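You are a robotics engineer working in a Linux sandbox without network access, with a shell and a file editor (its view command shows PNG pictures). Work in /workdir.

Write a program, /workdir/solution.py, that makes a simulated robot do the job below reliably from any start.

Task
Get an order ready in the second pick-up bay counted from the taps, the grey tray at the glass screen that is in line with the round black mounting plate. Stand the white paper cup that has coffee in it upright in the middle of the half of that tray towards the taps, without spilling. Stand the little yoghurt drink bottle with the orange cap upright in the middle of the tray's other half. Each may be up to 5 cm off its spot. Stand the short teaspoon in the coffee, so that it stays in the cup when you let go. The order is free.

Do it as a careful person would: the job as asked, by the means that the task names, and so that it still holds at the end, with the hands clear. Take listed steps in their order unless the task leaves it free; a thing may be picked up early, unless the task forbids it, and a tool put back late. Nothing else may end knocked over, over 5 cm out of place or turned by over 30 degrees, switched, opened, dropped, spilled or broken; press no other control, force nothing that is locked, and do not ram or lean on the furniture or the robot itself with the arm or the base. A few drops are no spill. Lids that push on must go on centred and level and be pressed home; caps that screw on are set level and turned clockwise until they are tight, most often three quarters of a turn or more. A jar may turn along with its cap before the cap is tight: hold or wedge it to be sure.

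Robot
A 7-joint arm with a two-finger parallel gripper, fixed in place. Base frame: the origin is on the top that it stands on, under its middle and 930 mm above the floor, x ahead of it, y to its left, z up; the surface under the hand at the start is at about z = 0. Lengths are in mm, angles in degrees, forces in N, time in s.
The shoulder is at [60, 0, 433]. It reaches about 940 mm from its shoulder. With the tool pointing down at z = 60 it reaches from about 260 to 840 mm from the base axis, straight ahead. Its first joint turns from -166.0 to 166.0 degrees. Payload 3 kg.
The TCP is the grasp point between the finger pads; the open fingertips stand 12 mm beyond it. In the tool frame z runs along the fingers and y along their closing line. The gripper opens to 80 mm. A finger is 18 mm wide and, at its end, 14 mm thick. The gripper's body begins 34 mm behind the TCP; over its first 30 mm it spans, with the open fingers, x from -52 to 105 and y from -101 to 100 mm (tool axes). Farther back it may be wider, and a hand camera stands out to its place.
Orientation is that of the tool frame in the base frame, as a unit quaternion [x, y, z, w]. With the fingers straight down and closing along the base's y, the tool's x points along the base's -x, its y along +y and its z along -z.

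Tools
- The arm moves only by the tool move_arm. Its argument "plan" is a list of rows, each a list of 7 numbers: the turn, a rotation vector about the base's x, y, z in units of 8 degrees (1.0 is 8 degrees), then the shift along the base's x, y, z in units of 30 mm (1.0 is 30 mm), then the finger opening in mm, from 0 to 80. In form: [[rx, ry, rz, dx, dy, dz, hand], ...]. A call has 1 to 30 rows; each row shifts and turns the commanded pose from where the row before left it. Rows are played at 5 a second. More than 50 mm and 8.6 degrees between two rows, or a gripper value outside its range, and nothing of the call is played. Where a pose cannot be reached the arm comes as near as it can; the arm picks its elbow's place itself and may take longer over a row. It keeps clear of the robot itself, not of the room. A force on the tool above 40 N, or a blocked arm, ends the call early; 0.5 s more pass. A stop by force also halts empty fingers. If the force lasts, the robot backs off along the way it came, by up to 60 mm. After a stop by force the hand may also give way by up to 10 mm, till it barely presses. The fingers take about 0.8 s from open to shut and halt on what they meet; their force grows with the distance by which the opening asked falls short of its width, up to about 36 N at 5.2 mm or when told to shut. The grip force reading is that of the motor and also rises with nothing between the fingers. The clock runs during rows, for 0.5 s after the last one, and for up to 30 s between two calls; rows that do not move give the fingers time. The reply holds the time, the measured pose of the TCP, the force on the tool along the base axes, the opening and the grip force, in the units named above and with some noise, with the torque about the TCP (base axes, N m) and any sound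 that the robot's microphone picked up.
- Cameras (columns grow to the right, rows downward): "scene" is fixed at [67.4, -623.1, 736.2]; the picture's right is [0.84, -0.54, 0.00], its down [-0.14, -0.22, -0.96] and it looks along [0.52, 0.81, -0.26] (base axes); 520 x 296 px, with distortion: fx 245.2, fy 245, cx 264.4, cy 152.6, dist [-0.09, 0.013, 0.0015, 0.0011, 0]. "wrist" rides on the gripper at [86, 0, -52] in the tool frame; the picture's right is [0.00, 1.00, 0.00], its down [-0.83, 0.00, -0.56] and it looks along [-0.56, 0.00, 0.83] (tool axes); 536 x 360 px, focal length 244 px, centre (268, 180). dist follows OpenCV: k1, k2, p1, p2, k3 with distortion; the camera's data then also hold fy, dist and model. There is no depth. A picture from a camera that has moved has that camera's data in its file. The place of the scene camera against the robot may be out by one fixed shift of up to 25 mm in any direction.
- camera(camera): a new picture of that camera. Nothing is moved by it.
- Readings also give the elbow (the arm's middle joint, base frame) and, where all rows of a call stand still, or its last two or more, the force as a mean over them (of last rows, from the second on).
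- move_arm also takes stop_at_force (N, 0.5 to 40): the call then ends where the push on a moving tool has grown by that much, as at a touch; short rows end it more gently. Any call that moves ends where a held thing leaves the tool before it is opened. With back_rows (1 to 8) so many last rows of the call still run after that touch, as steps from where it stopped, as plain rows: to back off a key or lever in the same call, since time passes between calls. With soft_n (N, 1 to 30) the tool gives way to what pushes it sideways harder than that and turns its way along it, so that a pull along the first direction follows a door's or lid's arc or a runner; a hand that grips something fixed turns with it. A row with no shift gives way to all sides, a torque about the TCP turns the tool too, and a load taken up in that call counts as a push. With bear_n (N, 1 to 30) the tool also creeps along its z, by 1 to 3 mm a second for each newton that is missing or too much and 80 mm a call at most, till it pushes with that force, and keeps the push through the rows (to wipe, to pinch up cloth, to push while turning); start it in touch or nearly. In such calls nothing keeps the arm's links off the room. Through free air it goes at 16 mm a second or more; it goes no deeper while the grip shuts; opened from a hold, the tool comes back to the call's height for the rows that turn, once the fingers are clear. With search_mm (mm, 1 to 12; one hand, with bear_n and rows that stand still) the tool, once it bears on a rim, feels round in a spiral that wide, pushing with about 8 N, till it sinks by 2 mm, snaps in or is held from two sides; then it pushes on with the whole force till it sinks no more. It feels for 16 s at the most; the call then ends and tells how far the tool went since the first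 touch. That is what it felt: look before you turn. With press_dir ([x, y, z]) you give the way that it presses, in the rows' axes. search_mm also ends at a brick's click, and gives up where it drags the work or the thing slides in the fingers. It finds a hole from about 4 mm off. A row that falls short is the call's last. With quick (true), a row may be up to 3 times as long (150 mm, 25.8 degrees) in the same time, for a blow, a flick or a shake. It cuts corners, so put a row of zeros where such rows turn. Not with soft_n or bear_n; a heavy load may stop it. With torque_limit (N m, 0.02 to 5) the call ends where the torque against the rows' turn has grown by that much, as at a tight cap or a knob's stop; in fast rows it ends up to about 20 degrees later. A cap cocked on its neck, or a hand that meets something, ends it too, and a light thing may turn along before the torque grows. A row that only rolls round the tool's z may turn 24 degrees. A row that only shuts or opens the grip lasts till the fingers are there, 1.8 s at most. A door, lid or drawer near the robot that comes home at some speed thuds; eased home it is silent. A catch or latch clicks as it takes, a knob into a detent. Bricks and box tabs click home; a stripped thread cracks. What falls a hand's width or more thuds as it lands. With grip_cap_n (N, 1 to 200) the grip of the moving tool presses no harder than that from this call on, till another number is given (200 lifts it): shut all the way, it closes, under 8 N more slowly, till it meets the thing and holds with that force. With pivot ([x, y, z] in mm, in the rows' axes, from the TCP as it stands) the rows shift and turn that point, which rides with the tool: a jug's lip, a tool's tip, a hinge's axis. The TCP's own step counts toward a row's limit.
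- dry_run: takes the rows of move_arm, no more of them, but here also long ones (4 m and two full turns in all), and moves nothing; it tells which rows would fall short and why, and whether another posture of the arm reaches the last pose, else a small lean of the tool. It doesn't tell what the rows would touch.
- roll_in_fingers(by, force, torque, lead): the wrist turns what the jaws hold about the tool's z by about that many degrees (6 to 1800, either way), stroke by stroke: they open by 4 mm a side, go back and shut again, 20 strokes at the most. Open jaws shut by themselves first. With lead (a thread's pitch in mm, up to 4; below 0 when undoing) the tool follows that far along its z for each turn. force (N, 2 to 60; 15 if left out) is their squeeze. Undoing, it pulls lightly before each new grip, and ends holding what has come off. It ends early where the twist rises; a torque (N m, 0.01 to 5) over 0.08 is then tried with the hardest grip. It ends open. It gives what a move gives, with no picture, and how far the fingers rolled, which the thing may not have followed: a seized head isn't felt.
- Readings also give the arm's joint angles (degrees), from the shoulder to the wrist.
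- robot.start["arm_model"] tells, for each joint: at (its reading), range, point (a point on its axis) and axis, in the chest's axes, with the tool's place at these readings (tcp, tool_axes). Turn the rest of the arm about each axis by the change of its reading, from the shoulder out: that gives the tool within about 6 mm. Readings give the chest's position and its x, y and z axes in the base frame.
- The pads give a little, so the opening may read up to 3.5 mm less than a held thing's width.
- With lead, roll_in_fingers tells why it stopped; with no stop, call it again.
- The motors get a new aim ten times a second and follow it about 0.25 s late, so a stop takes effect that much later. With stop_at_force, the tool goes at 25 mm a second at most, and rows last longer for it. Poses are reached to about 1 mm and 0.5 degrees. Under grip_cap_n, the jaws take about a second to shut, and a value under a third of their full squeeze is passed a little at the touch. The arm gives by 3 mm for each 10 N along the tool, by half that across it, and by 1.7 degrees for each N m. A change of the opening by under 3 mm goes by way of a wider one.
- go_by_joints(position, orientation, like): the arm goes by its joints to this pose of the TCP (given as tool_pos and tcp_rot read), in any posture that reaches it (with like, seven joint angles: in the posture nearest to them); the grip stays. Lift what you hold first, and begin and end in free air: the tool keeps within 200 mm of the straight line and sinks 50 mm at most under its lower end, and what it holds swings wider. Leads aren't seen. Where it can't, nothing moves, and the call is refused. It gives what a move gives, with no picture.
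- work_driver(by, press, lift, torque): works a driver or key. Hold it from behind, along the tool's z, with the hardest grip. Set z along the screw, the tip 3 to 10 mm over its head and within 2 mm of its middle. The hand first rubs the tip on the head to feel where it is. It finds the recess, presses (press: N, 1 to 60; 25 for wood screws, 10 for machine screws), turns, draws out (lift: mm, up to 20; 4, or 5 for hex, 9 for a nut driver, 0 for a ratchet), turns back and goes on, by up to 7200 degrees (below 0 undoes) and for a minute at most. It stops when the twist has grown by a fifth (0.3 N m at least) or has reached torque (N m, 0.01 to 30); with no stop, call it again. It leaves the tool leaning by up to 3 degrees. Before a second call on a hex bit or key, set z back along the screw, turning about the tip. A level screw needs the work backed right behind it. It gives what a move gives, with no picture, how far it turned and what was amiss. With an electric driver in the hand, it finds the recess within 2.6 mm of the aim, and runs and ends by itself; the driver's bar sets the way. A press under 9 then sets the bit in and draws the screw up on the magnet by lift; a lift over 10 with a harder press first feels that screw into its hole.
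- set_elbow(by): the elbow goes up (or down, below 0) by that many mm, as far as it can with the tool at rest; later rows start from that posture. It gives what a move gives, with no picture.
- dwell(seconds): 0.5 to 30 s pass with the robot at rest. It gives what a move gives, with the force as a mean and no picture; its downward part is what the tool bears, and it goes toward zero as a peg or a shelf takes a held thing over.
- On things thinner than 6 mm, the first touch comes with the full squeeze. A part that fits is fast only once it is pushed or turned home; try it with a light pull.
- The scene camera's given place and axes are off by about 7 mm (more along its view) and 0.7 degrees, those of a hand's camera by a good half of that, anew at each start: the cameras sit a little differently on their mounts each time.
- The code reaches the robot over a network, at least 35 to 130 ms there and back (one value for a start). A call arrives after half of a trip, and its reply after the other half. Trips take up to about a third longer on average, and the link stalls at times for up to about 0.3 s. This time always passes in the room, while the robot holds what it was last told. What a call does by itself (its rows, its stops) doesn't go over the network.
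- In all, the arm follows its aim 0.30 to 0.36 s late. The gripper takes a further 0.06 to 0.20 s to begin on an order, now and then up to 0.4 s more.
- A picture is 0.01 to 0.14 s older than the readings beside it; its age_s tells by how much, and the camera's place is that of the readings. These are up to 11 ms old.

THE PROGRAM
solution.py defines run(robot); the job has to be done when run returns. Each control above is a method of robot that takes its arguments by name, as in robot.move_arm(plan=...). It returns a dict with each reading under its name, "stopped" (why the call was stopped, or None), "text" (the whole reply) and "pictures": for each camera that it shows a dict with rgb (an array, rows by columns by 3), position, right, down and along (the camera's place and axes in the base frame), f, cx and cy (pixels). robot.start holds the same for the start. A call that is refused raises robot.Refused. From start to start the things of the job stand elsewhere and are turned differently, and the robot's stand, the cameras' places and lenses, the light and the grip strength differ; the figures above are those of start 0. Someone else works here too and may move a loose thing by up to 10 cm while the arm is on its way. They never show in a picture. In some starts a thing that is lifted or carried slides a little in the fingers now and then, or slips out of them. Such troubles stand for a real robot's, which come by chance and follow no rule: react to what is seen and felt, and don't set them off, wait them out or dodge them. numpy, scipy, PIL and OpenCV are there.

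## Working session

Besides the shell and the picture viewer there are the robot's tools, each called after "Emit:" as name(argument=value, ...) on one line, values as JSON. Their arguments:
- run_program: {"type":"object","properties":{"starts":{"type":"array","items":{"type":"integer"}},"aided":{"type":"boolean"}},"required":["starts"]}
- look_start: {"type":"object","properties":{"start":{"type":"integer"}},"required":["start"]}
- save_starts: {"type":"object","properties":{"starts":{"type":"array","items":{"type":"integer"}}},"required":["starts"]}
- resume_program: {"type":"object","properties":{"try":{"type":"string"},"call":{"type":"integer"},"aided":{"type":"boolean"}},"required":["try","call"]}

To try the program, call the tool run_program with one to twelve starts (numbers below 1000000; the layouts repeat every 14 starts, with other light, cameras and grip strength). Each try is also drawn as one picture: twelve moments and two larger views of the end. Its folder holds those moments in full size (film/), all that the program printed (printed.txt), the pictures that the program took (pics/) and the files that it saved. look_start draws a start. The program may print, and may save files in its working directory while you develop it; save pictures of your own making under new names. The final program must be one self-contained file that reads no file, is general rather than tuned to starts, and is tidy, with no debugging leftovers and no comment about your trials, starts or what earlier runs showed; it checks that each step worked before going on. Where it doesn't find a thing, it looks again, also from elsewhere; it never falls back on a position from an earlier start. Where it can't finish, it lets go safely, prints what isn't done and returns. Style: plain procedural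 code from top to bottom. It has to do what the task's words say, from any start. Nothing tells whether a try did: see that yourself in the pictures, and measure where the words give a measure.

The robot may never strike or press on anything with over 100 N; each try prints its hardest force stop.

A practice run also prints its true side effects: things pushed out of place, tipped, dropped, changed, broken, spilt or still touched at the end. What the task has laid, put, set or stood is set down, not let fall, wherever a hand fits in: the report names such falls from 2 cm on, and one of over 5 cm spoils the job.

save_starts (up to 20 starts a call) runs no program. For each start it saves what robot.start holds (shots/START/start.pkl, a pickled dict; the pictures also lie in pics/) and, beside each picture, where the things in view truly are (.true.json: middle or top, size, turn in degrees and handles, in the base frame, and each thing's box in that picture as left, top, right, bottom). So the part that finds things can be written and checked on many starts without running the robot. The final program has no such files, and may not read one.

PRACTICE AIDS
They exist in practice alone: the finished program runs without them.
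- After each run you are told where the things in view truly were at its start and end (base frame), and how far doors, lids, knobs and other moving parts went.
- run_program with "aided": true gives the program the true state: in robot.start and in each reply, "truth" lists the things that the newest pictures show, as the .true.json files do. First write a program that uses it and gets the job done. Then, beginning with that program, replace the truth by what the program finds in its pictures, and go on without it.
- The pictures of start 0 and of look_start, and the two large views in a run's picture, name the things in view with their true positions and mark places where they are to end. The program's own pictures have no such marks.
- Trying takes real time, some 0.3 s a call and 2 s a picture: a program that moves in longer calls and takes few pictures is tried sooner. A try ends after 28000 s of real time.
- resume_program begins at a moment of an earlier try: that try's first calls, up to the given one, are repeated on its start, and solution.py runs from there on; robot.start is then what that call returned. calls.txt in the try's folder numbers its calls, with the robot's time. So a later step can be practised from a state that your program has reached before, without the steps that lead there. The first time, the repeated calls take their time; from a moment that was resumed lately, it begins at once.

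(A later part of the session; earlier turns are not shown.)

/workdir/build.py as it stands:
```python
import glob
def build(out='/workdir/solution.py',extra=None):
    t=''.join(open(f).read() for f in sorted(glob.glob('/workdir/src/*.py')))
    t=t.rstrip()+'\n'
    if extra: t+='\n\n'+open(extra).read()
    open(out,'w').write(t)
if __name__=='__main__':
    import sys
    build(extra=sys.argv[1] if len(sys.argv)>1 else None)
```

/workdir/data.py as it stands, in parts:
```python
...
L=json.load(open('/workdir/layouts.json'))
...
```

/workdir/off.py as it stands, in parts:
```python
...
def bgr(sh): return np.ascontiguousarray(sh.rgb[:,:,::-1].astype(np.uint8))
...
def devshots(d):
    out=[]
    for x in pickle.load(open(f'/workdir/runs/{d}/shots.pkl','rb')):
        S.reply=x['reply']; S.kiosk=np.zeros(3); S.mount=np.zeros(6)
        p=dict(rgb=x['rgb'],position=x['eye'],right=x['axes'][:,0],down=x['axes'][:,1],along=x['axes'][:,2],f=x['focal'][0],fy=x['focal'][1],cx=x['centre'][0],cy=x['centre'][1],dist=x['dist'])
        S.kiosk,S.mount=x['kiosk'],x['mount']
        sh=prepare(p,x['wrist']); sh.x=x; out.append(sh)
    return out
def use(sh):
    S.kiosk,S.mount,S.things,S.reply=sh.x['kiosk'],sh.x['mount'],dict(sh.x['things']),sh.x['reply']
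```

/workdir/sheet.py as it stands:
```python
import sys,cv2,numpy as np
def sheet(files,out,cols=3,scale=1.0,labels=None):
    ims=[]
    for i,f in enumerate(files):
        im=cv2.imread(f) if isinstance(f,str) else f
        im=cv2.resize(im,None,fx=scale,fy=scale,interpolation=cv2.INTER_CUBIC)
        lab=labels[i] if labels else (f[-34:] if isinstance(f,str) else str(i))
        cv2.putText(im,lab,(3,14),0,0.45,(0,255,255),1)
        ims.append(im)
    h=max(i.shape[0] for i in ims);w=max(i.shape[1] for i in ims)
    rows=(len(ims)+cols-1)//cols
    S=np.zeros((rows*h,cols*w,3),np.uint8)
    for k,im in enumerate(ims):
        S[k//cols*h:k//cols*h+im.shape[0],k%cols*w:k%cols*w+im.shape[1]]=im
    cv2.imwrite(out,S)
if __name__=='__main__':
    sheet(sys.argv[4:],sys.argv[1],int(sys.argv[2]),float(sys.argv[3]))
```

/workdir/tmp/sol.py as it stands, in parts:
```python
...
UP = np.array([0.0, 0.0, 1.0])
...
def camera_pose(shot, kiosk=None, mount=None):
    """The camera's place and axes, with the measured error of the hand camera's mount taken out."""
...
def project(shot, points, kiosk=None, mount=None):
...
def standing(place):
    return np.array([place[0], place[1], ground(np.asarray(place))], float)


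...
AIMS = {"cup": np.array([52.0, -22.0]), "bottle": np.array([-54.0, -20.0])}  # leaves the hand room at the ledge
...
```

```bash
cd /workdir && cat src/e_room.py src/f_plan.py src/g_move.py
```

```text
# ---------------------------------------------------------------- free space

CELL, FAR = 4.0, 120
ROOM_LOW, ROOM_HIGH = np.array([-760.0, -1100.0, -8.0]), np.array([960.0, 140.0, 900.0])


def add_solid(field, low, high, radius=0.0):
    """Enter a box, widened all round by radius, in a field of distances to the nearest solid."""
    low, high, reach = np.asarray(low, float), np.asarray(high, float), FAR + radius
    first = np.clip((low - reach - ROOM_LOW) / CELL, 0, field.shape).astype(int)
    last = np.clip((high + reach - ROOM_LOW) / CELL + 1, 0, field.shape).astype(int)
    x, y, z = (np.maximum(np.maximum(a - c, c - b), 0).astype(np.float32)
               for a, b, c in ((low[k], high[k], ROOM_LOW[k] + CELL * np.arange(first[k], last[k])) for k in range(3)))
    across = np.maximum(np.hypot(x[:, None], y) - np.float32(radius), 0)
    part = field[first[0]:last[0], first[1]:last[1], first[2]:last[2]]
    np.minimum(part, np.minimum(np.sqrt(across[..., None] ** 2 + z ** 2) + 0.5, FAR).astype(np.uint8), out=part)


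def add_post(field, place, radius, bottom, top):
    add_solid(field, (place[0], place[1], bottom), (place[0], place[1], top), radius)


def furnished_room():
    """The distance field of the kiosk's fixed parts and of the robot's own stand."""
    field = np.full(((ROOM_HIGH - ROOM_LOW) / CELL).astype(int), FAR, np.uint8)
    for low, high in (((-900, -1100, -20), (1000, 200, 0)),  # counter
                      ((-900, 84, 0), (1000, 200, 1000)),  # glass screen
                      ((-900, 15, 166), (800, 100, 180)),  # its ledge
                      ((895, -1100, 0), (1000, 200, 1000)),  # wall
                      ((-900, -1100, 0), (-650, 200, 400)),  # supplies at the far end
                      ((588, -562, 0), (730, -193, 22)),  # drip tray
                      ((635, -530, 280), (680, -240, 530)),  # spouts and handles
                      ((625, -468, 400), (695, -388, 635)),  # the tall handle
                      ((660, -530, 350), (760, -240, 405)),  # shanks
                      ((742, -556, 338), (818, -218, 415))):  # bar
        add_solid(field, low, high)
    add_post(field, (790, -380), 50, 0, 350)
    add_post(field, PLATE, PLATE_RADIUS + 2, 0, PLATE_TOP)
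    for bay in BAYS:
        add_solid(field, (bay - 134, -80, 0), (bay + 134, 85, TRAY_TOP))
        for side in (-1, 1):
            add_solid(field, (bay + side * 115 - 11, -92, 0), (bay + side * 115 + 11, 58, 16))
            add_solid(field, (bay + side * 140 - 12, 55, 0), (bay + side * 140 + 12, 100, 160))
    for stack in CUP_STACKS:
        for radius, top in ((82, 27), (48, 65), (43, 110), (38, 152)):
            add_post(field, stack, radius, 0, top)
    for place, radius, top in (((-25, 30, 0), 225, 104), ((60, 0, 0), 100, 320), ((-155, 165, 0), 45, 1000)):
        add_post(field, to_kiosk(place, np.eye(3))[0], radius, 0, top)
    return field


def room_with(things):
    """The distance field with these loose things in it."""
    field = S.room.copy()
    for name, pose in things.items():
        if name == "cup":
            add_post(field, pose, 39, 0, pose[2] + 60)
            add_post(field, pose, CUP_RIM, pose[2] + 60, pose[2] + CUP_TOP)
        elif name == "bottle":
            add_post(field, pose, 24, 0, pose[2] + 80)
            add_post(field, pose, CAP_RADIUS + 1, 0, pose[2] + BOTTLE_TOP)
        else:
            for along, radius in ((-58, 13), (-32, 13), (-6, 13), (20, 13), (50, 21)):
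                add_post(field, pose[:3] + along * level(pose[3]), radius, 0, pose[2] + 15)
    return field


def without(name):
    return {other: pose for other, pose in S.things.items() if other != name}


def room_round(field, centres, radii):
    """The least room left round a set of balls (the last axis but one of centres)."""
    cells = np.clip((centres - ROOM_LOW) / CELL + 0.5, 0, np.array(field.shape) - 1).astype(np.int32)
    return (field[cells[..., 0], cells[..., 1], cells[..., 2]] - radii).min(-1)


def balls_room(field, positions, axes, balls):
    """The room round balls (x, y, z, radius) that ride with the tool, for many poses."""
    return room_round(field, positions[..., None, :] + balls[..., :3] @ axes.swapaxes(-1, -2), balls[..., 3])


HAND_BALLS = np.array(
    [(0, y * end, z, r) for y in np.linspace(-1, 1, 7) for z, r, end in ((-53, 23, 82), (-78, 27, 76))]  # body
    + [(-42, y, z, 12.5) for y in (-8, 8) for z in (-55, -74)] + [(-27, 0, -62, 19)]  # its connector
    + [(90, 0, -57, 33), (55, 0, -85, 22)]  # camera
    + [(0, 0, -125, 47), (0, 0, -160, 50), (0, -64, -131, 31)], float)  # flange


def finger_balls(gap):
    return np.array([(0, side * (gap / 2 + y), z, r) for side in (-1, 1)
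                     for y, z, r in ((7, 4, 11), (8, -10, 12), (13, -26, 15))], float)


# ---------------------------------------------------------------- the arm

def forward(joints):
    """For joint angles (..., 7) in degrees: the tool's position and axes, the joints' points and axes."""
    model = S.robot.start["arm_model"]
    shoulder = np.array(S.robot.start["chest position"])
    angles = np.radians(joints - model["at"])[..., None, None]
    spin = np.broadcast_to(turn("z", -S.kiosk[2]), joints.shape[:-1] + (3, 3))
    shift = to_kiosk(shoulder, np.eye(3))[0]
    points, axes = [], []
    for k, (point, axis) in enumerate(zip(np.array(model["point"]), unit(model["axis"]))):
        points.append(spin @ point + shift)
        axes.append(spin @ axis)
        cross = np.cross(np.eye(3), axis)
        angle = angles[..., k, :, :]
        spin = spin @ (np.eye(3) + np.sin(angle) * cross + (1 - np.cos(angle)) * (cross @ cross))
        shift = points[-1] - spin @ point
    return (spin @ model["tcp"] + shift, spin @ np.array(model["tool_axes"]).T,
            np.stack(points, -2), np.stack(axes, -2))


def arm_room(field, joints):
    """The room round the arm's links, less an allowance for their posture."""
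    _, _, points, axes = forward(joints)
    shoulder, upper, elbow, wrist, last = (points[..., k, :] for k in (1, 2, 3, 5, 6))
    hinge, forearm, bend, down = (axes[..., k, :] for k in (3, 4, 5, 6))
    beside = last - wrist - ((last - wrist) * down).sum(-1, keepdims=True) * down
    balls = [(shoulder + 0.6 * (upper - shoulder), 68), (upper, 68), (elbow + 50 * hinge, 65), (elbow - 50 * hinge, 65)]
    balls += [(wrist - back * forearm + out * bend, radius) for back, out, radius in (
        (384, 0, 64), (330, 0, 62), (275, 0, 62), (225, 0, 62), (175, 35, 55), (125, 65, 48), (70, 80, 48),
        (0, 78, 58), (0, 0, 58))]
    balls += [(wrist + beside / 2, 58), (wrist + beside - 30 * down, 56), (wrist + beside + 20 * down, 56)]
    return room_round(field, np.stack([centre for centre, _ in balls], -2), np.array([r + 10 for _, r in balls]))


def joint_slack(joints):
    """How far the nearest joint is from its limit."""
    low, high = np.array(S.robot.start["arm_model"]["range"]).T
    return np.minimum(joints - low, high - joints).min(-1)


def steer(joints, positions, axes, rounds):
    """Bring the tool towards poses by the least joint motion, as the arm itself does; gives the miss too."""
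    low, high = np.array(S.robot.start["arm_model"]["range"]).T
    for _ in range(rounds):
        position, frame, points, hinges = forward(joints)
        twist = Rotation.from_matrix(axes @ frame.swapaxes(-1, -2)).as_rotvec()
        error = np.concatenate([(positions - position) / 300, twist], -1)
        miss = np.linalg.norm(error, axis=-1, keepdims=True)
        rates = np.concatenate([np.cross(hinges, position[:, None] - points) / 300, hinges], -1)
        pull = np.linalg.solve(rates.swapaxes(1, 2) @ rates + 1e-3 * np.eye(6),
                               (error / np.maximum(miss / 0.6, 1))[..., None])
        joints = np.clip(joints + np.degrees(rates @ pull)[..., 0], low, high)
    return joints, 300 * miss[:, 0]


def joints_now():
    return np.array(S.reply["joint angles"], float)


def postures(positions, axes, count):
    """Up to count arm postures for each pose: the poses' numbers and the joint angles."""
    which = np.repeat(np.arange(len(positions)), count)
    seeds = S.random.uniform((-50, -40, -90, 50, -120, 0, -170), (50, 70, 90, 140, 120, 130, 90), (len(which), 7))
    ahead = (positions[which] - to_kiosk(np.zeros(3), np.eye(3))[0]) @ turn("z", S.kiosk[2]).T
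    seeds[:, 0] += np.degrees(np.arctan2(ahead[:, 1], ahead[:, 0])) - seeds[:, 2] / 2
    seeds[::count] = joints_now()
    joints, miss = steer(seeds, positions[which], axes[which], 16)
    good = (miss < 1) & (joint_slack(joints) > 4) & (joints[:, 3] < 158)
    return which[good], joints[good]


# ---------------------------------------------------------------- planning
#
# A track is a list of tool poses (position, axes) joined by straight moves, with a cost. Its legs tell
# for each move the finger opening, whether the load is in the hand, and how near the fingertips may
# come to what lies under them.

NO_LOAD = np.zeros((0, 4))


def make_track(poses, cost=0.0, load=NO_LOAD, **notes):
    return SimpleNamespace(poses=poses, cost=cost, load=load, **notes)


def leg_poses(tracks, k):
    """Closely spaced poses along the move to each track's pose k."""
    (p0, a0), (p1, a1) = ([np.array([track.poses[i][j] for track in tracks]) for j in (0, 1)]
                          for i in (max(k - 1, 0), k))
    twist = Rotation.from_matrix(a1 @ a0.swapaxes(1, 2)).as_rotvec()
    count = int(max(np.linalg.norm(p1 - p0, axis=1).max() / 18, np.linalg.norm(twist, axis=1).max() / 0.12)) + 1
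    shares = np.arange(1, count + 1)[:, None, None] / count
    spins = Rotation.from_rotvec((shares * twist).reshape(-1, 3)).as_matrix().reshape(count, -1, 3, 3)
    return p0 + shares * (p1 - p0), spins @ a0


def clear_tracks(tracks, legs, field):
    """The tracks along which the hand and its load touch nothing, the best first."""
    for track in tracks:
        track.room = 18.0
    for k, (gap, loaded, dip) in enumerate(legs):
        if not tracks:
            break
        positions, axes = leg_poses(tracks, k)
        room = balls_room(field, positions, axes, HAND_BALLS).min(0)
        fingers = balls_room(field, positions + dip * UP, axes, finger_balls(gap)).min(0)
        room = np.where(fingers < 3, 0, room)
        if loaded:
            room = np.minimum(room, balls_room(field, positions, axes, np.array([t.load for t in tracks])).min(0) + 2)
        for track, value in zip(tracks, room):
            track.room = min(track.room, value)
        tracks = [track for track in tracks if track.room >= 4]
    return sorted(tracks, key=lambda track: track.cost - track.room)


def reachable(tracks, k, field):
    """The tracks whose pose k the arm can take."""
    if not tracks:
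        return []
    which, joints = postures(*(np.array([track.poses[k][j] for track in tracks]) for j in (0, 1)), 16)
    return [tracks[i] for i in np.unique(which[arm_room(field, joints) > 0])]


def rate_arm(tracks, joints, field):
    """Follow each track from its posture; gives a merit, which is -inf where the arm cannot."""
    room, slack, strain = (np.full(len(tracks), value) for value in (35.0, 18.0, 0.0))
    for k in range(len(tracks[0].poses)):
        for positions, axes in zip(*leg_poses(tracks, k)):
            before = joints
            joints, miss = steer(joints, positions, axes, 3)
            room = np.minimum(room, arm_room(field, joints))
            slack = np.minimum(slack, np.minimum(joint_slack(joints), (joints[:, 3] - 15) / 1.5))
            strain = np.maximum(strain, np.maximum(abs(joints - before).max(1), 8 * miss))
    merit = 0.5 * room + 0.8 * slack - 0.7 * np.maximum(strain - 8, 0)
    return np.where((room > 0) & (slack > 1.5) & (strain < 20), merit, -np.inf)


def best_track(tracks, legs, field):
    """The best of the tracks, with the posture to begin it in, or None."""
    tracks, best, top = clear_tracks(tracks, legs, field), None, -np.inf
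    for first in range(0, min(len(tracks), 600), 40):
        batch = tracks[first:first + 40]
        if top > batch[0].room - batch[0].cost + 26:
            break
        which, joints = postures(*(np.array([track.poses[0][j] for track in batch]) for j in (0, 1)), 20)
        if len(which) == 0:
            continue
        chosen = [batch[i] for i in which]
        merit = rate_arm(chosen, joints, field) + [track.room - track.cost for track in chosen]
        merit -= 0.02 * np.linalg.norm(joints - joints_now(), axis=1)
        if merit.max() > top:
            top, best = merit.max(), chosen[merit.argmax()]
            best.joints, best.merit = joints[merit.argmax()], top
    return best


def fits_from_here(track, legs, field):
    """Whether the arm can follow the track from its present pose and posture."""
    track.poses[0] = tool_pose()
    return bool(clear_tracks([track], legs, field)) and rate_arm([track], joints_now()[None], field)[0] > -np.inf


def posture_room(field, joints, balls):
    positions, axes, _, _ = forward(joints)
    return np.minimum(balls_room(field, positions, axes, balls), arm_room(field, joints))


def joint_route(goal, field, balls):
    """Postures that lead to the goal by straight joint moves with room to spare, or None."""
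    start = joints_now()
    ends = np.array([start, goal])
    end_room = posture_room(field, ends, balls)

    def cost(a, b):
        a, b = np.broadcast_arrays(a, b)
        span = np.linalg.norm(b - a, axis=1)
        way = a + np.linspace(0, 1, int(abs(b - a)[:, :6].max() / 3) + 8)[:, None, None] * (b - a)
        room = posture_room(field, way, balls)
        least = (end_room - 5 + 0.4 * np.linalg.norm(way[..., None, :] - ends, axis=-1)).min(-1)
        tight = np.maximum(40 - room, 0).mean(0)
        return np.where((room >= np.minimum(least, 15)).all(0), span * (1 + tight / 12), np.inf)

    direct = cost(start[None], goal[None])[0]
    if direct < 1.3 * np.linalg.norm(goal - start) + 10:
        return [goal]
    shares = np.clip(S.random.uniform(-0.2, 1.2, (500, 1)), 0, 1)
    vias = start + shares * (goal - start) + S.random.normal(size=(500, 7)) * S.random.uniform(4, 35, (500, 1))
    vias = vias[(joint_slack(vias) > 5) & (vias[:, 3] < 155) & (posture_room(field, vias, balls) > 20)]
    options = [(direct, [goal])]
    if len(vias):
        out, back = cost(start, vias), cost(vias, goal)
        options.append(((out + back).min(), [vias[(out + back).argmin()], goal]))
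        first, second = (pick.ravel() for pick in np.meshgrid(np.argsort(out)[:60:3], np.argsort(back)[:60:3]))
        total = out[first] + cost(vias[first], vias[second]) + back[second] + 15
        options.append((total.min(), [vias[first[total.argmin()]], vias[second[total.argmin()]], goal]))
    total, route = min(options, key=lambda option: option[0])
    return route if total < np.inf else None


# ---------------------------------------------------------------- moving

def play(rows, **options):
    """Play rows of (turn in degrees, shift in mm), given along the base's axes."""
    plan = [[float(v) for v in (*row[:3] / 8, *row[3:] / 30, S.gap)] for row in rows]
    S.reply = S.robot.move_arm(plan=plan, **options)
    return S.reply["stopped"]


def set_fingers(gap):
    S.gap = gap
    play(np.zeros((3, 6)))


def glide(position, axes, pace=30.0, **options):
    """Move in a straight line, at most pace mm a row, easing in and out; gives why it stopped, or None."""
    goal_position, goal_axes = to_base(position, axes)
    while True:
        twist = (Rotation.from_matrix(goal_axes) * Rotation.from_quat(S.reply["tcp_rot"]).inv()).as_rotvec()
        move = np.append(np.degrees(twist), goal_position - S.reply["tool_pos"])
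        count = int(max(np.linalg.norm(move[3:]) / pace, np.linalg.norm(move[:3]) / min(pace / 4, 7))) + 1
        calls = (count + 25) // 26
        steps = np.arange(1, -(-count // calls) + (4 if pace > 5 else 1))
        shares = np.minimum(np.minimum(steps, steps[::-1]), 4 if pace > 5 else 1)
        stopped = play(np.outer(np.append(shares / shares.sum() / calls, 0), move), **options)
        if stopped or calls == 1:
            return stopped


def move_to(position, axes, pace=30.0, **options):
    """A straight move that has to arrive."""
    for _ in range(3):
        stopped = glide(position, axes, pace, **options)
        if stopped:
            raise Trouble(f"a move was stopped ({stopped})")
        miss = np.linalg.norm(tool_pose()[0] - position)
        if miss < 1.5:
            return
    if miss > 5:
        raise Trouble("the arm fell short of its aim")


def feel_down(depth, force):
    """Go down slowly until something is touched; tells whether it was."""
    position, axes = tool_pose()
    return bool(glide(position - depth * UP, axes, 1.3, stop_at_force=force))


def travel(goal, load=NO_LOAD):
    """Go by the joints to a posture, above everything that stands loose on the counter."""
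    field = room_with(S.things)
    add_solid(field, (-900, -1100, 0), (1000, 200, 105))
    balls = np.vstack([HAND_BALLS, finger_balls(S.gap), load])
    route = None
    for _ in range(40):
        route = route or joint_route(goal, field, balls) or joint_route(goal, field, balls)
        if route is None:
            raise Trouble("there is no clear way for the arm")
        change = route[0] - joints_now()
        parts = int(abs(change / (30, 30, 40, 30, 45, 40, 70)).max()) + 1
        aim = joints_now() + change / parts
        position, axes = to_base(*forward(aim)[:2])
        S.reply = S.robot.go_by_joints(position=position.tolist(), like=aim.tolist(),
                                       orientation=Rotation.from_matrix(axes).as_quat().tolist())
        if S.reply["stopped"]:
            raise Trouble(f"a move was stopped ({S.reply['stopped']})")
        if parts == 1 and len(route) == 1:
            return
        astray = np.linalg.norm(forward(joints_now())[2] - forward(aim)[2], axis=1).max() > 15
        route = None if astray else route[parts == 1:]
    raise Trouble("the arm does not take the posture asked for")


def get_clear():
    """Feel the way out into free air, if the hand is low or near something."""
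    field = room_with(S.things)
    balls = np.vstack([HAND_BALLS, finger_balls(S.gap)])
    position, axes = tool_pose()
    if position[2] > 135 and posture_room(field, joints_now(), balls) > 20:
        return
    rise = max(170 - position[2], 0)
    shifts = np.vstack([ring(out, rise + up, 12) for out in (60, 120) for up in (0, 60)]
                       + [ring(0, rise + up, 1) for up in (0, 100, 260)])
    joints, rooms = np.tile(joints_now(), (len(shifts), 1)), []
    for share in np.linspace(0.1, 1, 10):
        joints, miss = steer(joints, position + share * shifts, axes, 3)
        rooms.append(np.minimum(posture_room(field, joints, balls), 35) - 10 * miss)
    merit = np.mean(rooms, 0) + 2 * np.min(rooms, 0) + rooms[-1] - 0.02 * np.linalg.norm(shifts, axis=1)
    if posture_room(S.room, joints_now(), balls) < -10:
        merit[:-1] = -np.inf
    move_to(position + shifts[merit.argmax()], axes, stop_at_force=10)
```

```bash
cd /workdir && cat src/h_look.py src/i_carry.py src/j_spoon.py src/k_main.py; cat dev.py off.py
```

```text
# ---------------------------------------------------------------- looking

FIRST_VIEWS = (((-60, -130), 140), ((230, -150), 85), ((620, -80), 30))
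MORE_VIEWS = (((780, -70), 30), ((-260, -150), 140), ((120, -300), 70), ((0, -40), 90), ((430, -90), 30),
              ((-130, -340), 150), ((520, -380), 20), ((-450, -100), 150))


def view_from(target, heading, height=300.0, latitude=30):
    """Take a picture of a place from above, looking roughly towards heading; None if the arm cannot."""
    tracks = []
    for swing in np.arange(-latitude, latitude + 1, 15):
        for pitch in (-20, -10, 0, 12):
            for higher in (0, 50):
                axes = tool_axes(heading + swing, pitch)
                rise = height + higher
                eye = np.append(target[:2], rise + 50) - level(heading + swing) * rise * np.tan(np.radians(pitch + 26))
                cost = abs(swing) / 10 + abs(pitch + 10) / 5 + higher / 15
                tracks.append(make_track([(eye - axes @ [86, 0, -52], axes)], cost))
    field = room_with(S.things)
    roomy = [track for track in tracks
             if balls_room(field, *track.poses[0], np.vstack([HAND_BALLS, finger_balls(80)])) > 35]
    track = best_track(roomy, [(80, False, 0)], field)
    if track is None:
        return None
    if S.gap != 80:
        set_fingers(80)
    travel(track.joints)
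    return still_picture()


def still_picture():
    play(np.zeros((1, 6)))
    return snap()


def note_things(shots, names):
    """Look for these things all over the pictures, and keep the best sighting of each."""
    for name in names:
        sightings = []
        for shot in shots:
            eye = camera_pose(shot)[0]
            found = FINDERS[name](shot, eye, 650)
            if found:
                sightings.append((found[0] - np.linalg.norm(found[1][:3] - eye) / 2500, found[1]))
        if sightings:
            S.things[name] = max(sightings, key=lambda sighting: sighting[0])[1]


def find_kiosk():
    """Find the kiosk's frame, check it from close by and note the things on the way."""
    shots = [prepare(S.robot.start["pictures"][camera], camera == "wrist") for camera in ("wrist", "scene")]
    for _ in range(3):
        kiosk, score, rival = match_kiosk(shots)
        if score > 65 and score > 1.2 * rival:
            S.kiosk, S.mount = kiosk, np.zeros(6)
            S.room = furnished_room()
            get_clear()
            close = []
            for target, heading in FIRST_VIEWS:
                close += filter(None, [view_from(target, heading)])
                share = fit_kiosk(close) if close else 0
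                S.room = furnished_room()
                if share < 0.5:
                    break
            else:
                close += [shot for shot in shots if shot.wrist]
                fit_kiosk(close)
                S.room = furnished_room()
                note_things(close, FINDERS)
                return
        position, axes = tool_pose()
        position[2] = max(position[2], 660)
        move_to(position, axes, stop_at_force=10)
        shots = [snap("scene")]
        for swing in (-70, 70, 0):
            move_to(position, turn("z", swing) @ axes)
            shots.append(snap())
    raise Trouble("the pick-up bays were not found")


def sight(name, shot):
    """Look for a thing round its last known place; tells whether it is in the picture."""
    found = FINDERS[name](shot, S.things[name][:3], 130)
    if found:
        S.things[name] = found[1]
    return bool(found)


def find_again(name):
    """Look for a thing round its last known place, then all over the counter."""
    if name in S.things:
        place = S.things[name]
        facing = np.degrees(np.arctan2(*(place[:3] - to_kiosk(np.zeros(3), np.eye(3))[0])[1::-1]))
        for swing in (0, 50, -50):
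            shot = view_from(place, facing + swing, 280)
            if shot and sight(name, shot):
                return True
        del S.things[name]
    for target, heading in MORE_VIEWS + FIRST_VIEWS:
        shot = view_from(target, heading)
        if shot:
            note_things([shot], [other for other in FINDERS if other not in S.things])
        if name in S.things:
            return True
    return False


# ---------------------------------------------------------------- picking up and setting down

SPOTS = {"cup": np.array([50.0, 0.0]), "bottle": np.array([-50.0, 0.0])}
AIMS = {"cup": np.array([52.0, -22.0]), "bottle": np.array([-54.0, -20.0])}  # leaves the hand room at the ledge
OPEN = {"cup": 40, "bottle": 60, "spoon": 28}
LET_GO = {"cup": 30, "bottle": 50, "spoon": 22}
HELD = {"cup": (1.0, 7.0), "bottle": (27.0, 40.0), "spoon": (2.5, 14.0)}
SHAPES = {  # balls in each thing's own frame
    "cup": np.vstack([np.c_[ring(24, 8, 8), [8] * 8], np.c_[ring(40, 103, 10), [8] * 10], [(0, 0, 55, 39)]]),
    "bottle": np.vstack([np.c_[ring(16, 8, 6), [8] * 6], [(0, 0, 42, 24), (0, 0, 72, 21)]]),
    "spoon": np.array([(x, 0, 7, 7) for x in (-64, -40, -15, 10, 32, 64)] + [(47, y, 7, 7) for y in (-8, 8)], float)}


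def grip_pose(pose, grip):
    """The tool's pose for a grip on a thing; a grip is a tool pose in the thing's own frame."""
    spin = turn("z", pose[3])
    return pose[:3] + spin @ grip.position, spin @ grip.axes


def make_grip(name, position, axes, cost, aside=0, **notes):
    load = np.c_[(SHAPES[name][:, :3] - position) @ axes, SHAPES[name][:, 3]]
    return SimpleNamespace(position=np.asarray(position, float), axes=axes, cost=cost, load=load, aside=aside,
                           **notes)


def carrying_grips(name):
    """The cup is pinched at its rim, the bottle held by its cap, the spoon in its middle."""
    grips = []
    if name == "spoon":
        for heading, pitch, along in np.array(np.meshgrid((0, 180), (0, 15, -15, 28), (-5, -25))).reshape(3, -1).T:
            tips = 12 * np.cos(np.radians(pitch)) + 9 * abs(np.sin(np.radians(pitch)))
            grips.append(make_grip(name, (along, 0, tips), tool_axes(heading, pitch),
                                   abs(pitch) / 8 + abs(along) / 8, heading=heading))
        return grips
    for heading in range(0, 360, 10):
        if name == "bottle":
            grips += [make_grip(name, (0, 0, 99), tool_axes(heading, pitch), abs(pitch - 32) / 6, heading=heading)
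                      for pitch in (0, 15, 25, 35, 44, 52, 60)]
            continue
        for side in (1, -1):
            for pitch, height, cost in ((0, 97, 3), (15, 97, 1), (25, 97, 0), (32, 97, 0), (38, 99, 2), (43, 101.5, 5)):
                axes = turn("z", heading) @ turn("x", 7 * side) @ tool_axes(0, pitch)
                grips.append(make_grip(name, 41.5 * level(heading - 90 * side) + height * UP, axes, cost,
                                       heading=heading))
    return grips


def way_in(position, axes, aside=0):
    """The poses to look from, to begin the last approach from, and to grip at."""
    look = position - 110 * axes[:, 2] + (-aside, aside / 6, 50)
    return [(look, axes), (position - 45 * axes[:, 2], axes), (position, axes)]


def legs_in(name):
    return [(OPEN[name], False, 0)] * 2 + [(OPEN[name], False, 14 if name == "spoon" else 0)]


def carry_legs(name):
    dip, width = (14 if name == "spoon" else 0), HELD[name][1]
    return (legs_in(name) + [(width, False, dip)] + [(width, True, 0)] * 3
            + [(width, False, dip), (LET_GO[name], False, dip), (LET_GO[name], False, 0)])


def carry_track(name, grip, goal, way):
    """Pick the thing up, carry it low and level by two corners, and set it down at goal."""
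    start = S.things[name]
    spin = (goal[3] - start[3] + 180) % 360 - 180
    height = max(start[2], goal[2]) + way.lift
    corners = ((start, 0), (way.first, way.turned), (way.second, 1), (goal, 1))
    poses = way_in(*grip_pose(start, grip), grip.aside)
    poses += [grip_pose(np.array([*place[:2], height, start[3] + share * spin]), grip) for place, share in corners]
    poses += way_in(*grip_pose(goal, grip))[::-1]
    return make_track(poses, grip.cost + way.cost + abs(spin) / 25, grip.load, grip=grip, goal=goal, way=way)


def carry_ways(name, goal, field):
    """A few ways along which the thing itself passes, the low and short ones first."""
    start, ways = S.things[name], []
    shape = SHAPES[name] if name != "spoon" else np.array([(0.0, 0, 7, 7)])
    for lift in (15, 24, 40, 135):
        for lane in {min(start[1], goal[1]), (start[1] + goal[1]) / 2, -70, -100, -125, -150, -175, -350}:
            for lead in (0, 0.25, 0.5):
                corners = np.array([start[:2], (start[0] + lead * (goal[0] - start[0]), lane), (goal[0], lane), goal[:2]])
                line = np.vstack([np.linspace(a, b, 30) for a, b in zip(corners, corners[1:])])
                line = np.c_[line, np.full(len(line), max(start[2], goal[2]) + lift)]
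                room = min(balls_room(field, line, np.eye(3), shape).min(), 12)
                length = np.linalg.norm(np.diff(corners, axis=0), axis=1).sum()
                cost = (lift - 15) / 3 + length / 150 + max(lane + 100, 0) / 30
                if room > 4:
                    ways.append((cost - room, cost, lift, lane, corners))
    best = {}
    for _, cost, lift, lane, corners in sorted(ways, key=lambda way: way[0]):
        best.setdefault((lift, lane), (cost, lift, corners))
    return [SimpleNamespace(first=corners[1], second=corners[2], turned=turned, lift=lift, cost=cost + turned)
            for cost, lift, corners in list(best.values())[:4] for turned in (0, 1)]


def plan_carry(name, places, headings):
    """The best way to take a thing to one of the places, turned so that the hand or the spoon has a heading."""
    field = room_with(without(name))
    grips = carrying_grips(name)
    if S.things[name][0] > 560:  # beside the taps there may be no room to look from straight behind
        grips += [SimpleNamespace(**{**vars(grip), "aside": 90, "cost": grip.cost + 2}) for grip in grips]
    picks = [make_track(way_in(*grip_pose(S.things[name], grip), grip.aside), grip.cost, grip=grip) for grip in grips]
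    picks = reachable(reachable(clear_tracks(picks, legs_in(name), field), 2, field), 0, field)
    tracks = []
    for place, wanted in zip(places, headings):
        goals = [(pick.grip, np.append(standing(place), heading - (name != "spoon") * pick.grip.heading))
                 for pick in picks for heading in wanted]
        ends = [make_track(way_in(*grip_pose(goal, grip)), grip=grip, goal=goal) for grip, goal in goals]
        ends = clear_tracks(ends, legs_in(name), field)
        ways = carry_ways(name, standing(place), field) if ends else []
        tracks += [carry_track(name, end.grip, end.goal, way) for end in ends for way in ways]
    return best_track(tracks, carry_legs(name), field)


def holding(name):
    return S.gap == 0 and HELD[name][0] < S.reply["finger_gap"] < HELD[name][1]


def go_and_look(name, track):
    """Go to the track's first pose and look at the thing; tells whether it is still where it was."""
    before = S.things[name]
    travel(track.joints)
    if not sight(name, still_picture()):
        raise Trouble(f"the {name} is no longer where it was")
    change = S.things[name] - before
    return np.hypot(*change[:2]) < 15 and abs((change[3] + 180) % 360 - 180) < 10


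def take(name, track):
    """Reach for the thing, shut the fingers on it and lift it to the track's fourth pose."""
    position, axes = track.poses[2]
    set_fingers(OPEN[name])
    move_to(*track.poses[1])
    if name == "spoon":
        move_to(position + 7 * UP, axes, stop_at_force=5)
        if not feel_down(14, 2.5) or tool_pose()[0][2] > position[2] + 6:
            raise Trouble("the fingers did not get down beside the spoon")
        glide(tool_pose()[0] + 0.7 * UP, axes, 1.0)
    else:
        move_to(position, axes, stop_at_force=4)
    set_fingers(0)
    if not holding(name):
        raise Trouble(f"the fingers missed the {name}")
    S.held, S.trail = name, [tool_pose()]
    carry_to(name, track.poses[3], 10)


def carry_to(name, pose, pace):
    stopped = glide(*pose, pace)
    if not holding(name):
        raise Trouble(f"the {name} slipped out of the fingers")
    if stopped or np.linalg.norm(tool_pose()[0] - pose[0]) > 12:
        raise Trouble(f"the {name} could not be carried on ({stopped})")
    S.trail.append(pose)


def set_down(name, position, axes):
    """Lower the thing until it stands, let go and draw the hand back."""
    if not glide(position + 10 * UP, axes, 4.0, stop_at_force=3):
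        feel_down(tool_pose()[0][2] - position[2] + 1.5, 2.5)
    if tool_pose()[0][2] > position[2] + 18:
        raise Trouble(f"something is in the way under the {name}")
    set_fingers(LET_GO[name])
    S.held = None
    look, back, _ = way_in(*tool_pose())
    move_to(*back, 10)
    move_to(*look)


def carry(name, track):
    """Carry a thing as planned, and look where it has come to stand."""
    if not go_and_look(name, track):
        return
    track = carry_track(name, track.grip, track.goal, track.way)
    if not fits_from_here(track, carry_legs(name), room_with(without(name))):
        return
    take(name, track)
    for pose in track.poses[4:7]:
        carry_to(name, pose, 26)
    set_down(name, *track.poses[7])
    S.things[name] = track.goal * [1, 1, 1, name == "spoon"]
    set_fingers(80)
    if not sight(name, snap()):
        raise Trouble(f"the {name} is not to be seen where it was set down")


# ---------------------------------------------------------------- the spoon
#
# The spoon is gripped near the end of its handle with the hand leaning far over, so that it hangs
# nearly upright once the hand leans the other way.

STEEP_LEGS = legs_in("spoon") + [(10, False, 14), (10, True, 0)]
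DIP_LEGS = [(10, False, 0), (10, False, 25), (LET_GO["spoon"], False, 25), (LET_GO["spoon"], False, 0)]
SAG = 5.0  # degrees by which the spoon droops in the fingers


def steep_tracks(pose, cost=0.0):
    tracks = []
    for lean, price in ((42, 0), (36, 1), (30, 5)):
        for along, more in ((-50, 0), (-42, 3)):
            tips = 12 * np.cos(np.radians(lean)) + 9 * np.sin(np.radians(lean))
            grip = make_grip("spoon", (along, 0, tips), tool_axes(180, -lean), price + more, lean=lean)
            look, near, (position, axes) = way_in(*grip_pose(pose, grip))
            tracks.append(make_track([look, near, (position, axes), (position + 25 * UP, axes), look],
                                     cost + grip.cost, grip.load, grip=grip, pose=pose))
    return tracks


def plan_dip(grip, slant):
    """The best way to lower the spoon into the cup; slant is its angle from the tool's x towards its z."""
    pinch = (np.array([grip.position[0], 0, 4]) - grip.position) @ grip.axes
    along = np.array([np.cos(np.radians(slant)), 0, np.sin(np.radians(slant))])
    length = 70 - grip.position[0]
    load = np.c_[pinch + np.linspace(0, length - 12, 6)[:, None] * along, [8, 8, 8, 8, 14, 14]]
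    tracks = []
    for heading in (90, 80, 100, 65, 115):
        for pitch in range(15, 56, 4):
            lean = 90 - slant - pitch
            for offset in (12, 4):
                axes = tool_axes(heading, pitch)
                tip = S.things["cup"][:3] - np.clip(lean, -offset, offset) * level(heading) + 7 * UP
                position = tip - axes @ (pinch + length * along)
                look, back, _ = way_in(position, axes)
                if -8 < lean < 24:
                    tracks.append(make_track([(position + 135 * UP, axes), (position, axes), (back[0], axes), look],
                                             abs(lean - 13) / 2 + abs(heading - 90) / 10 + (12 - offset) / 8, load))
    return best_track(tracks, DIP_LEGS, room_with(without("spoon")))


def plan_steep():
    tracks = steep_tracks(S.things["spoon"])
    field = room_with(without("spoon"))
    while track := best_track(tracks, STEEP_LEGS, field):
        if plan_dip(track.grip, track.grip.lean + SAG):
            return track
        tracks = [other for other in tracks if other.grip is not track.grip]
    return None


def served_room():
    """The distance field with the cup and the bottle on the tray."""
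    return room_with({name: np.append(standing(aim), 0) for name, aim in AIMS.items()})


def spoon_gets_boxed_in():
    """Whether the hand would no longer get at the spoon once the cup and the bottle stand on the tray."""
    tracks = [make_track(way_in(*grip_pose(S.things["spoon"], grip))) for grip in carrying_grips("spoon")]
    tracks = clear_tracks(tracks + steep_tracks(S.things["spoon"]), legs_in("spoon"), served_room())
    return not any(track.room > 9 for track in tracks)


def plan_spoon_aside():
    """A way to lay the spoon down flat where the leaning hand gets at it well."""
    start, field, tracks = S.things["spoon"], served_room(), []
    places = [(x, y) for x in range(-180, 241, 30) for y in (-135, -150, -170)]
    places += [(x, y) for x in (-60, -10, 40) for y in (-300, -330)]
    for place in places:
        for heading in range(0, 360, 30):
            pose = np.append(standing(place), heading)
            outline = pose[:3] + np.vstack([ring(18, 0, 8) + (x, 0, 0) for x in (-65, -20, 20, 60)]) @ turn("z", heading).T
            flat = (ground(outline) == pose[2]).all() and room_round(field, outline + 12 * UP, 0) >= 10
            change = abs((heading - start[3] + 180) % 360 - 180)
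            if flat:
                tracks.append(steep_tracks(pose, np.hypot(*(pose - start)[:2]) / 40 + change / 25)[0])
    tracks = [track for track in clear_tracks(tracks, STEEP_LEGS, field) if track.room > 10]
    tracks = reachable(tracks, 2, field)
    for first in range(0, min(len(tracks), 60), 12):
        poses = [track.pose for track in tracks[first:first + 12]]
        track = plan_carry("spoon", poses, [pose[3:] for pose in poses])
        if track:
            return track
    return None


def stand_spoon(track):
    """Pick the spoon up as planned and stand it in the coffee."""
    if not go_and_look("spoon", track):
        return
    grip = track.grip
    track = next(other for other in steep_tracks(S.things["spoon"])
                 if np.allclose(other.grip.position, grip.position))
    if not fits_from_here(track, STEEP_LEGS, room_with(without("spoon"))):
        return
    take("spoon", track)
    carry_to("spoon", track.poses[4], 26)
    snap()
    dip = plan_dip(grip, grip.lean + SAG)
    if dip is None:
        raise Trouble("there is no way to the cup with the spoon")
    del S.things["spoon"]
    travel(dip.joints, dip.load)
    move_to(*dip.poses[0])
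    snap()
    if not holding("spoon"):
        raise Trouble("the spoon slipped out of the fingers")
    position, axes = dip.poses[1]
    if not glide(position + 12 * UP, axes, 5.0, stop_at_force=2.5):
        feel_down(14, 2)
    snap()
    if not holding("spoon") or tool_pose()[0][2] > position[2] + 22:
        raise Trouble("the spoon did not go down into the cup")
    set_fingers(LET_GO["spoon"])
    S.held = None
    look, back, _ = way_in(*tool_pose())
    move_to(*back, 10)
    move_to(*look)
    set_fingers(80)
    snap()
    S.spoon_in = True


# ---------------------------------------------------------------- the job

def on_its_spot(name):
    return name in S.things and np.linalg.norm(S.things[name][:2] - SPOTS[name]) < 38


def left_to_do():
    return [name for name in ("bottle", "cup") if not on_its_spot(name)] + ([] if S.spoon_in else ["spoon"])


def plan_aside(name):
    """A way to stand the cup or the bottle in the open, from where it can be gripped anew."""
    places = np.array([(x, -135.0) for x in range(-250, 700, 70)])
    away = np.linalg.norm(places - S.things[name][:2], axis=1)
    places = places[np.argsort(np.where(away < 70, np.inf, away))[:4]]
    return plan_carry(name, places, [range(0, 360, 40)] * len(places))


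def next_step():
    """Do the one thing that brings the order on best."""
    to_do = left_to_do()
    for name in to_do:
        S.subject = name
        if name not in S.things and not find_again(name):
            raise Trouble(f"the {name} was not found")
    waiting = [name for name in to_do if name != "spoon"]
    S.subject = "spoon"
    if not waiting and (track := plan_steep()):
        return stand_spoon(track)
    if "spoon" in to_do and (not waiting or spoon_gets_boxed_in()) and (track := plan_spoon_aside()):
        return carry("spoon", track)
    plans = [(name, plan_carry(name, [AIMS[name]], [range(60, 121, 10)])) for name in waiting]
    plans = [(track.merit + 10 * (name == "bottle"), name, track) for name, track in plans if track]
    if plans:
        _, S.subject, track = max(plans, key=lambda plan: plan[0])
        return carry(S.subject, track)
    for S.subject in S.random.permutation(waiting).tolist():
        if track := plan_aside(S.subject):
            return carry(S.subject, track)
    raise Trouble("the hand does not get at what is left")


def recover():
    """After trouble: put back what is held, draw the hand clear and look for the thing again."""
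    name = S.subject
    if S.held and holding(S.held):
        for pose in S.trail[:0:-1]:
            glide(*pose, 20)
        set_down(S.held, *S.trail[0])
    elif tool_pose()[0][2] < 150:
        if S.held:
            S.things[name] = np.append(standing(tool_pose()[0]), 0)
        if S.reply["finger_gap"] > 1:
            set_fingers(max(S.gap, S.reply["finger_gap"] + 16))
        for pose in way_in(*tool_pose())[1::-1]:
            glide(*pose, 10, stop_at_force=10)
    S.held = None
    get_clear()
    find_again(name)


def run(robot):
    S.robot, S.reply, S.gap = robot, robot.start, 80
    S.kiosk, S.mount, S.random = np.zeros(3), np.zeros(6), np.random.default_rng(0)
    S.things, S.held, S.spoon_in = {}, None, False
    find_kiosk()
    troubles = 0
    for _ in range(20):
        if not left_to_do() or troubles > 3:
            break
        try:
            next_step()
        except (Trouble, robot.Refused) as trouble:
            print(f"Trouble: {trouble}")
            troubles += 1
            recover()
    print("Not done:", left_to_do())

# ---- development only
import pickle as _pk, time as _tm, json as _js
np.set_printoptions(precision=0,suppress=True,linewidth=200)
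_LOG=open('dev.txt','w'); _SHOTS=[]
def _say(*a): print('%.0f'%S.reply['time_s'],*a,file=_LOG,flush=True)
def _wrap(name,before=None,after=None):
    f=globals()[name]
    def g(*a,**k):
        if before: before(*a,**k)
        r=f(*a,**k)
        if after: after(r,*a,**k)
        return r
    globals()[name]=g
def _tr(t): 
    if t is None: return None
    p,A=t.poses[min(2,len(t.poses)-1)]
    return 'room %.0f merit %.0f p %s head %.0f tilt %.0f q %s'%(t.room,getattr(t,'merit',0),p,np.degrees(np.arctan2(-A[1,0],-A[0,0])),np.degrees(np.arccos(-A[2,2])),getattr(t,'joints',None))+(' lift %d goal %s'%(t.way.lift,t.goal) if hasattr(t,'way') else '')
def _snap(r,*a,**k):
    _SHOTS.append(dict(eye=r.eye,axes=r.axes,focal=r.focal,centre=r.centre,dist=r.dist,wrist=r.wrist,rgb=r.rgb.astype(np.uint8),reply={k:v for k,v in S.reply.items() if k not in('pictures','text','truth','arm_model')},kiosk=S.kiosk.copy(),mount=S.mount.copy(),things=dict(S.things),held=S.held))
    _pk.dump(_SHOTS,open('shots.pkl','wb')); _say('snap',len(_SHOTS)-1)
_wrap('snap',after=_snap)
_wrap('find_kiosk',after=lambda r:_say('kiosk',np.round(S.kiosk,1).tolist(),np.round(S.mount,1).tolist(),S.things))
_wrap('fit_kiosk',after=lambda r,s:_say('fit %.2f'%r))
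_wrap('match_kiosk',after=lambda r,s:_say('match',r))
_wrap('carry',before=lambda n,t:_say('CARRY',n,_tr(t)))
_wrap('stand_spoon',before=lambda t:_say('STEEP',_tr(t)))
_wrap('plan_dip',after=lambda r,*a:_say('dip',a[1],_tr(r)))
_wrap('sight',after=lambda r,n,s:_say('sight',n,r,S.things.get(n)))
_wrap('fits_from_here',after=lambda r,*a:r or _say('does not fit from here'))
_wrap('feel_down',after=lambda r,*a:_say('feel',r,np.round(tool_pose()[0],1).tolist()))
_wrap('set_fingers',after=lambda r,g:g or _say('shut',S.reply['finger_gap'],S.reply['grasp_force'],tool_pose()[0]))
_wrap('carry_to',after=lambda r,*a:_say('  at',tool_pose()[0],S.reply['finger_gap'],S.reply['ft_force']))
_wrap('travel',after=lambda r,g,*a:_say('travel dq',abs(joints_now()-g).max().round()))
_wrap('play',after=lambda r,*a,**k:r and _say('STOP',r,tool_pose()[0],S.reply['text'][-150:].replace('\n',' ') if 'force' not in r else ''))
_wrap('recover',before=lambda:_say('RECOVER',S.subject))
# offline helpers
import build; build.build('/workdir/tmp/sol.py')
import sys; sys.path.insert(0,'/workdir/tmp')
import sol
from sol import *
from data import *
from sheet import sheet
import time,glob
np.set_printoptions(precision=1,suppress=True,linewidth=170)
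def truek(s):
    l=L[str(s%14)]; return np.array(l['o']+[l['yaw']])
def startshots(s):
    d=start(s); S.reply=d; S.kiosk=np.zeros(3); S.mount=np.zeros(6)
    return [prepare(d['pictures']['wrist'],True),prepare(d['pictures']['scene'],False)]
def logshots(f):
    out=[]; S.kiosk=np.zeros(3); S.mount=np.zeros(6)
    for r,p,t in pickle.load(open(f,'rb')):
        S.reply=r; out.append(prepare(p,'dist' not in p))
    return out
def surveyshots(s): return logshots(f'/workdir/runs/013_start{s}/log.pkl')
def bgr(sh): return np.ascontiguousarray(sh.rgb[:,:,::-1].astype(np.uint8))
STARTS=sorted([int(f.split('/')[-2]) for f in glob.glob('/workdir/shots/*/start.pkl')],key=lambda s:(s%14,s))
def fileshot(f,gap=80):
    c=json.load(open(f.replace('.png','.json'))); c['rgb']=cv2.imread(f)[:,:,::-1]
    if 'dist' in c: return prepare(c,False)
    A=np.array([c['right'],c['down'],c['along']]).T; C=np.array([[0,1,0],unit([-.83,0,-.56]),unit([-.56,0,.83])]).T
    R=A@C.T; S.reply=dict(tool_pos=np.array(c['position'])-R@[86,0,-52],tcp_rot=Rotation.from_matrix(R).as_quat(),finger_gap=gap)
    return prepare(c,True)
def devshots(d):
    out=[]
    for x in pickle.load(open(f'/workdir/runs/{d}/shots.pkl','rb')):
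        S.reply=x['reply']; S.kiosk=np.zeros(3); S.mount=np.zeros(6)
        p=dict(rgb=x['rgb'],position=x['eye'],right=x['axes'][:,0],down=x['axes'][:,1],along=x['axes'][:,2],f=x['focal'][0],fy=x['focal'][1],cx=x['centre'][0],cy=x['centre'][1],dist=x['dist'])
        S.kiosk,S.mount=x['kiosk'],x['mount']
        sh=prepare(p,x['wrist']); sh.x=x; out.append(sh)
    return out
def use(sh):
    S.kiosk,S.mount,S.things,S.reply=sh.x['kiosk'],sh.x['mount'],dict(sh.x['things']),sh.x['reply']
```

```bash
cd /workdir && ls runs | tail -30 | tr '\n' ' '; cat view.py t6.py data.py; grep -v "travel dq" runs/015_start16/dev.txt | cut -c1-190
```

```text
001_start0 003_start2 008_start31 009_start11 010_start31 011_start31 012_start31 013_start149 013_start15 013_start16 013_start18 013_start20 013_start26 013_start33 013_start36 013_start41 013_start7 013_start70 013_start94 014_start31 015_start16 015_start7 015_start70 import sys,pickle,numpy as np
from sheet import sheet
d=sys.argv[1]; X=pickle.load(open(f'/workdir/runs/{d}/shots.pkl','rb'))
idx=[int(a) for a in sys.argv[2:]] or range(len(X))
n=len(idx); cols=min(n,3 if n<=9 else 4); sheet([np.ascontiguousarray(X[i]['rgb'][:,:,::-1]) for i in idx],'tmp/a.png',cols,1.0 if n<=9 else .8,labels=[str(i) for i in idx])
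from off import *
F=pickle.load(open('tmp/fits.pkl','rb'))
for name in sys.argv[1:]:
  print(name)
  for s in RUNS:
    sh=startshots(s)[:1]+surveyshots(s); S.kiosk,S.mount=F[s]; l=L[str(s%14)]; c=np.array(l[name]); S.things={n:standing(l[n]) for n in('cup','bottle')}
    print('%4d'%s,end=' '); t=time.time()
    for x in sh:
        r=FINDERS[name](x,camera_pose(x)[0],800)
        if r is None: print('     -     ',end='|'); continue
        e=r[1][:2]-c[:2]
        if np.hypot(*e)>15: print('%.2f FALSE '%r[0],end='|')
        elif name=='spoon': e=turn('z',-l['spoon_yaw'])[:2,:2]@e; print('%.2f %.0f %.0f %.0f°'%(r[0],*e,(r[1][3]-l['spoon_yaw']+180)%360-180),end='|')
        else: print('%.2f %.1f %.1f'%(r[0],*e),end='|')
    print('%.1fs'%((time.time()-t)/7))
import pickle,json,numpy as np,cv2
L=json.load(open('/workdir/layouts.json'))
RUNS=(70,15,16,18,33,20,7,36,149,26,41)
def survey(s):
    return [p for r,p,t in pickle.load(open(f'/workdir/runs/013_start{s}/log.pkl','rb'))]
def start(s):
    return pickle.load(open(f'/workdir/shots/{s}/start.pkl','rb'))
0 match (array([395., 584., -45.]), np.float64(90.03386688232422), np.float64(60.83094787597656))
7 snap 0
7 fit 0.97
10 snap 1
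10 fit 0.94
15 snap 2
15 fit 0.92
15 fit 0.91
15 kiosk [399.8, 582.0, -44.9] [0.5, 1.9, -6.5, -0.1, -0.3, 0.1] {'cup': array([714., -59.,   0.,   0.]), 'bottle': array([165.,   7.,   0.,   0.]), 'spoon': array([-171., -169.,    0.,  325
15 CARRY cup room 14 merit 33 p [675. -45.  97.] head 72 tilt 17 q [ 12.  42.  -7.  89.   6.  33. -23.] lift 24 goal [ 52. -22.   4.  40.]
22 snap 3
22 sight cup True [713. -60.   0.   0.]
33 shut 2.2 26.1 [674. -45.  99.]
35   at [672. -45. 124.] 2.2 [-0.8, 0.2, -2.4]
39   at [345. -55. 122.] 2.2 [-0.5, 0.4, -2.0]
43   at [ 13. -86. 127.] 2.2 [0.3, -0.6, -1.9]
45   at [ 13. -36. 125.] 2.2 [-0.5, 0.3, -3.6]
50 STOP stopped in row 11: the force on the tool changed by as much as was asked; the commanded pose now lies on the row's line, as far along as the tool got [ 14. -36. 103.] 
50 feel True [13.9, -35.9, 102.9]
58 snap 4
58 sight cup True [ 50. -23.   4.   0.]
58 RECOVER bottle
61 snap 5
61 sight bottle True [164.   7.   0.   0.]
61 RECOVER bottle
63 snap 6
63 sight bottle True [165.   7.   0.   0.]
63 RECOVER bottle
65 snap 7
65 sight bottle True [165.   7.   0.   0.]
65 RECOVER bottle
67 snap 8
67 sight bottle True [165.   7.   0.   0.]
```

```bash
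cd /workdir && cat > t12.py <<'E'
from off import *
ims=[]
for d in ('015_start70','015_start7','015_start16'):
    shs=devshots(d)
    for i,sh in enumerate(shs):
        use(sh)
        for lab,b in (('o',np.array(L[str(int(d.split('start')[1])%14)]['bottle'][:2])),('t',AIMS['bottle'])):
            if lab=='t' and not(d=='015_start7' and i in(4,6)): continue
            p=project(sh,standing(b)+85*UP)
            if not(30<p[0]<506 and 30<p[1]<330) or (lab=='o' and d=='015_start7' and i>3): continue
            dist=np.linalg.norm(camera_pose(sh)[0]-standing(b)-100*UP)
            r=int(244*45/dist)
            im=cv2.getRectSubPix(bgr(sh),(2*r,2*r),tuple(map(float,p)))
            ims.append((cv2.resize(im,(240,240),interpolation=cv2.INTER_CUBIC),f'{d[-4:]} {i} {dist:.0f}'))
sheet([a for a,b in ims][:18],'tmp/a.png',6,1.0,labels=[b for a,b in ims][:18])
E
python3 t12.py
```

```text
(no output)
```

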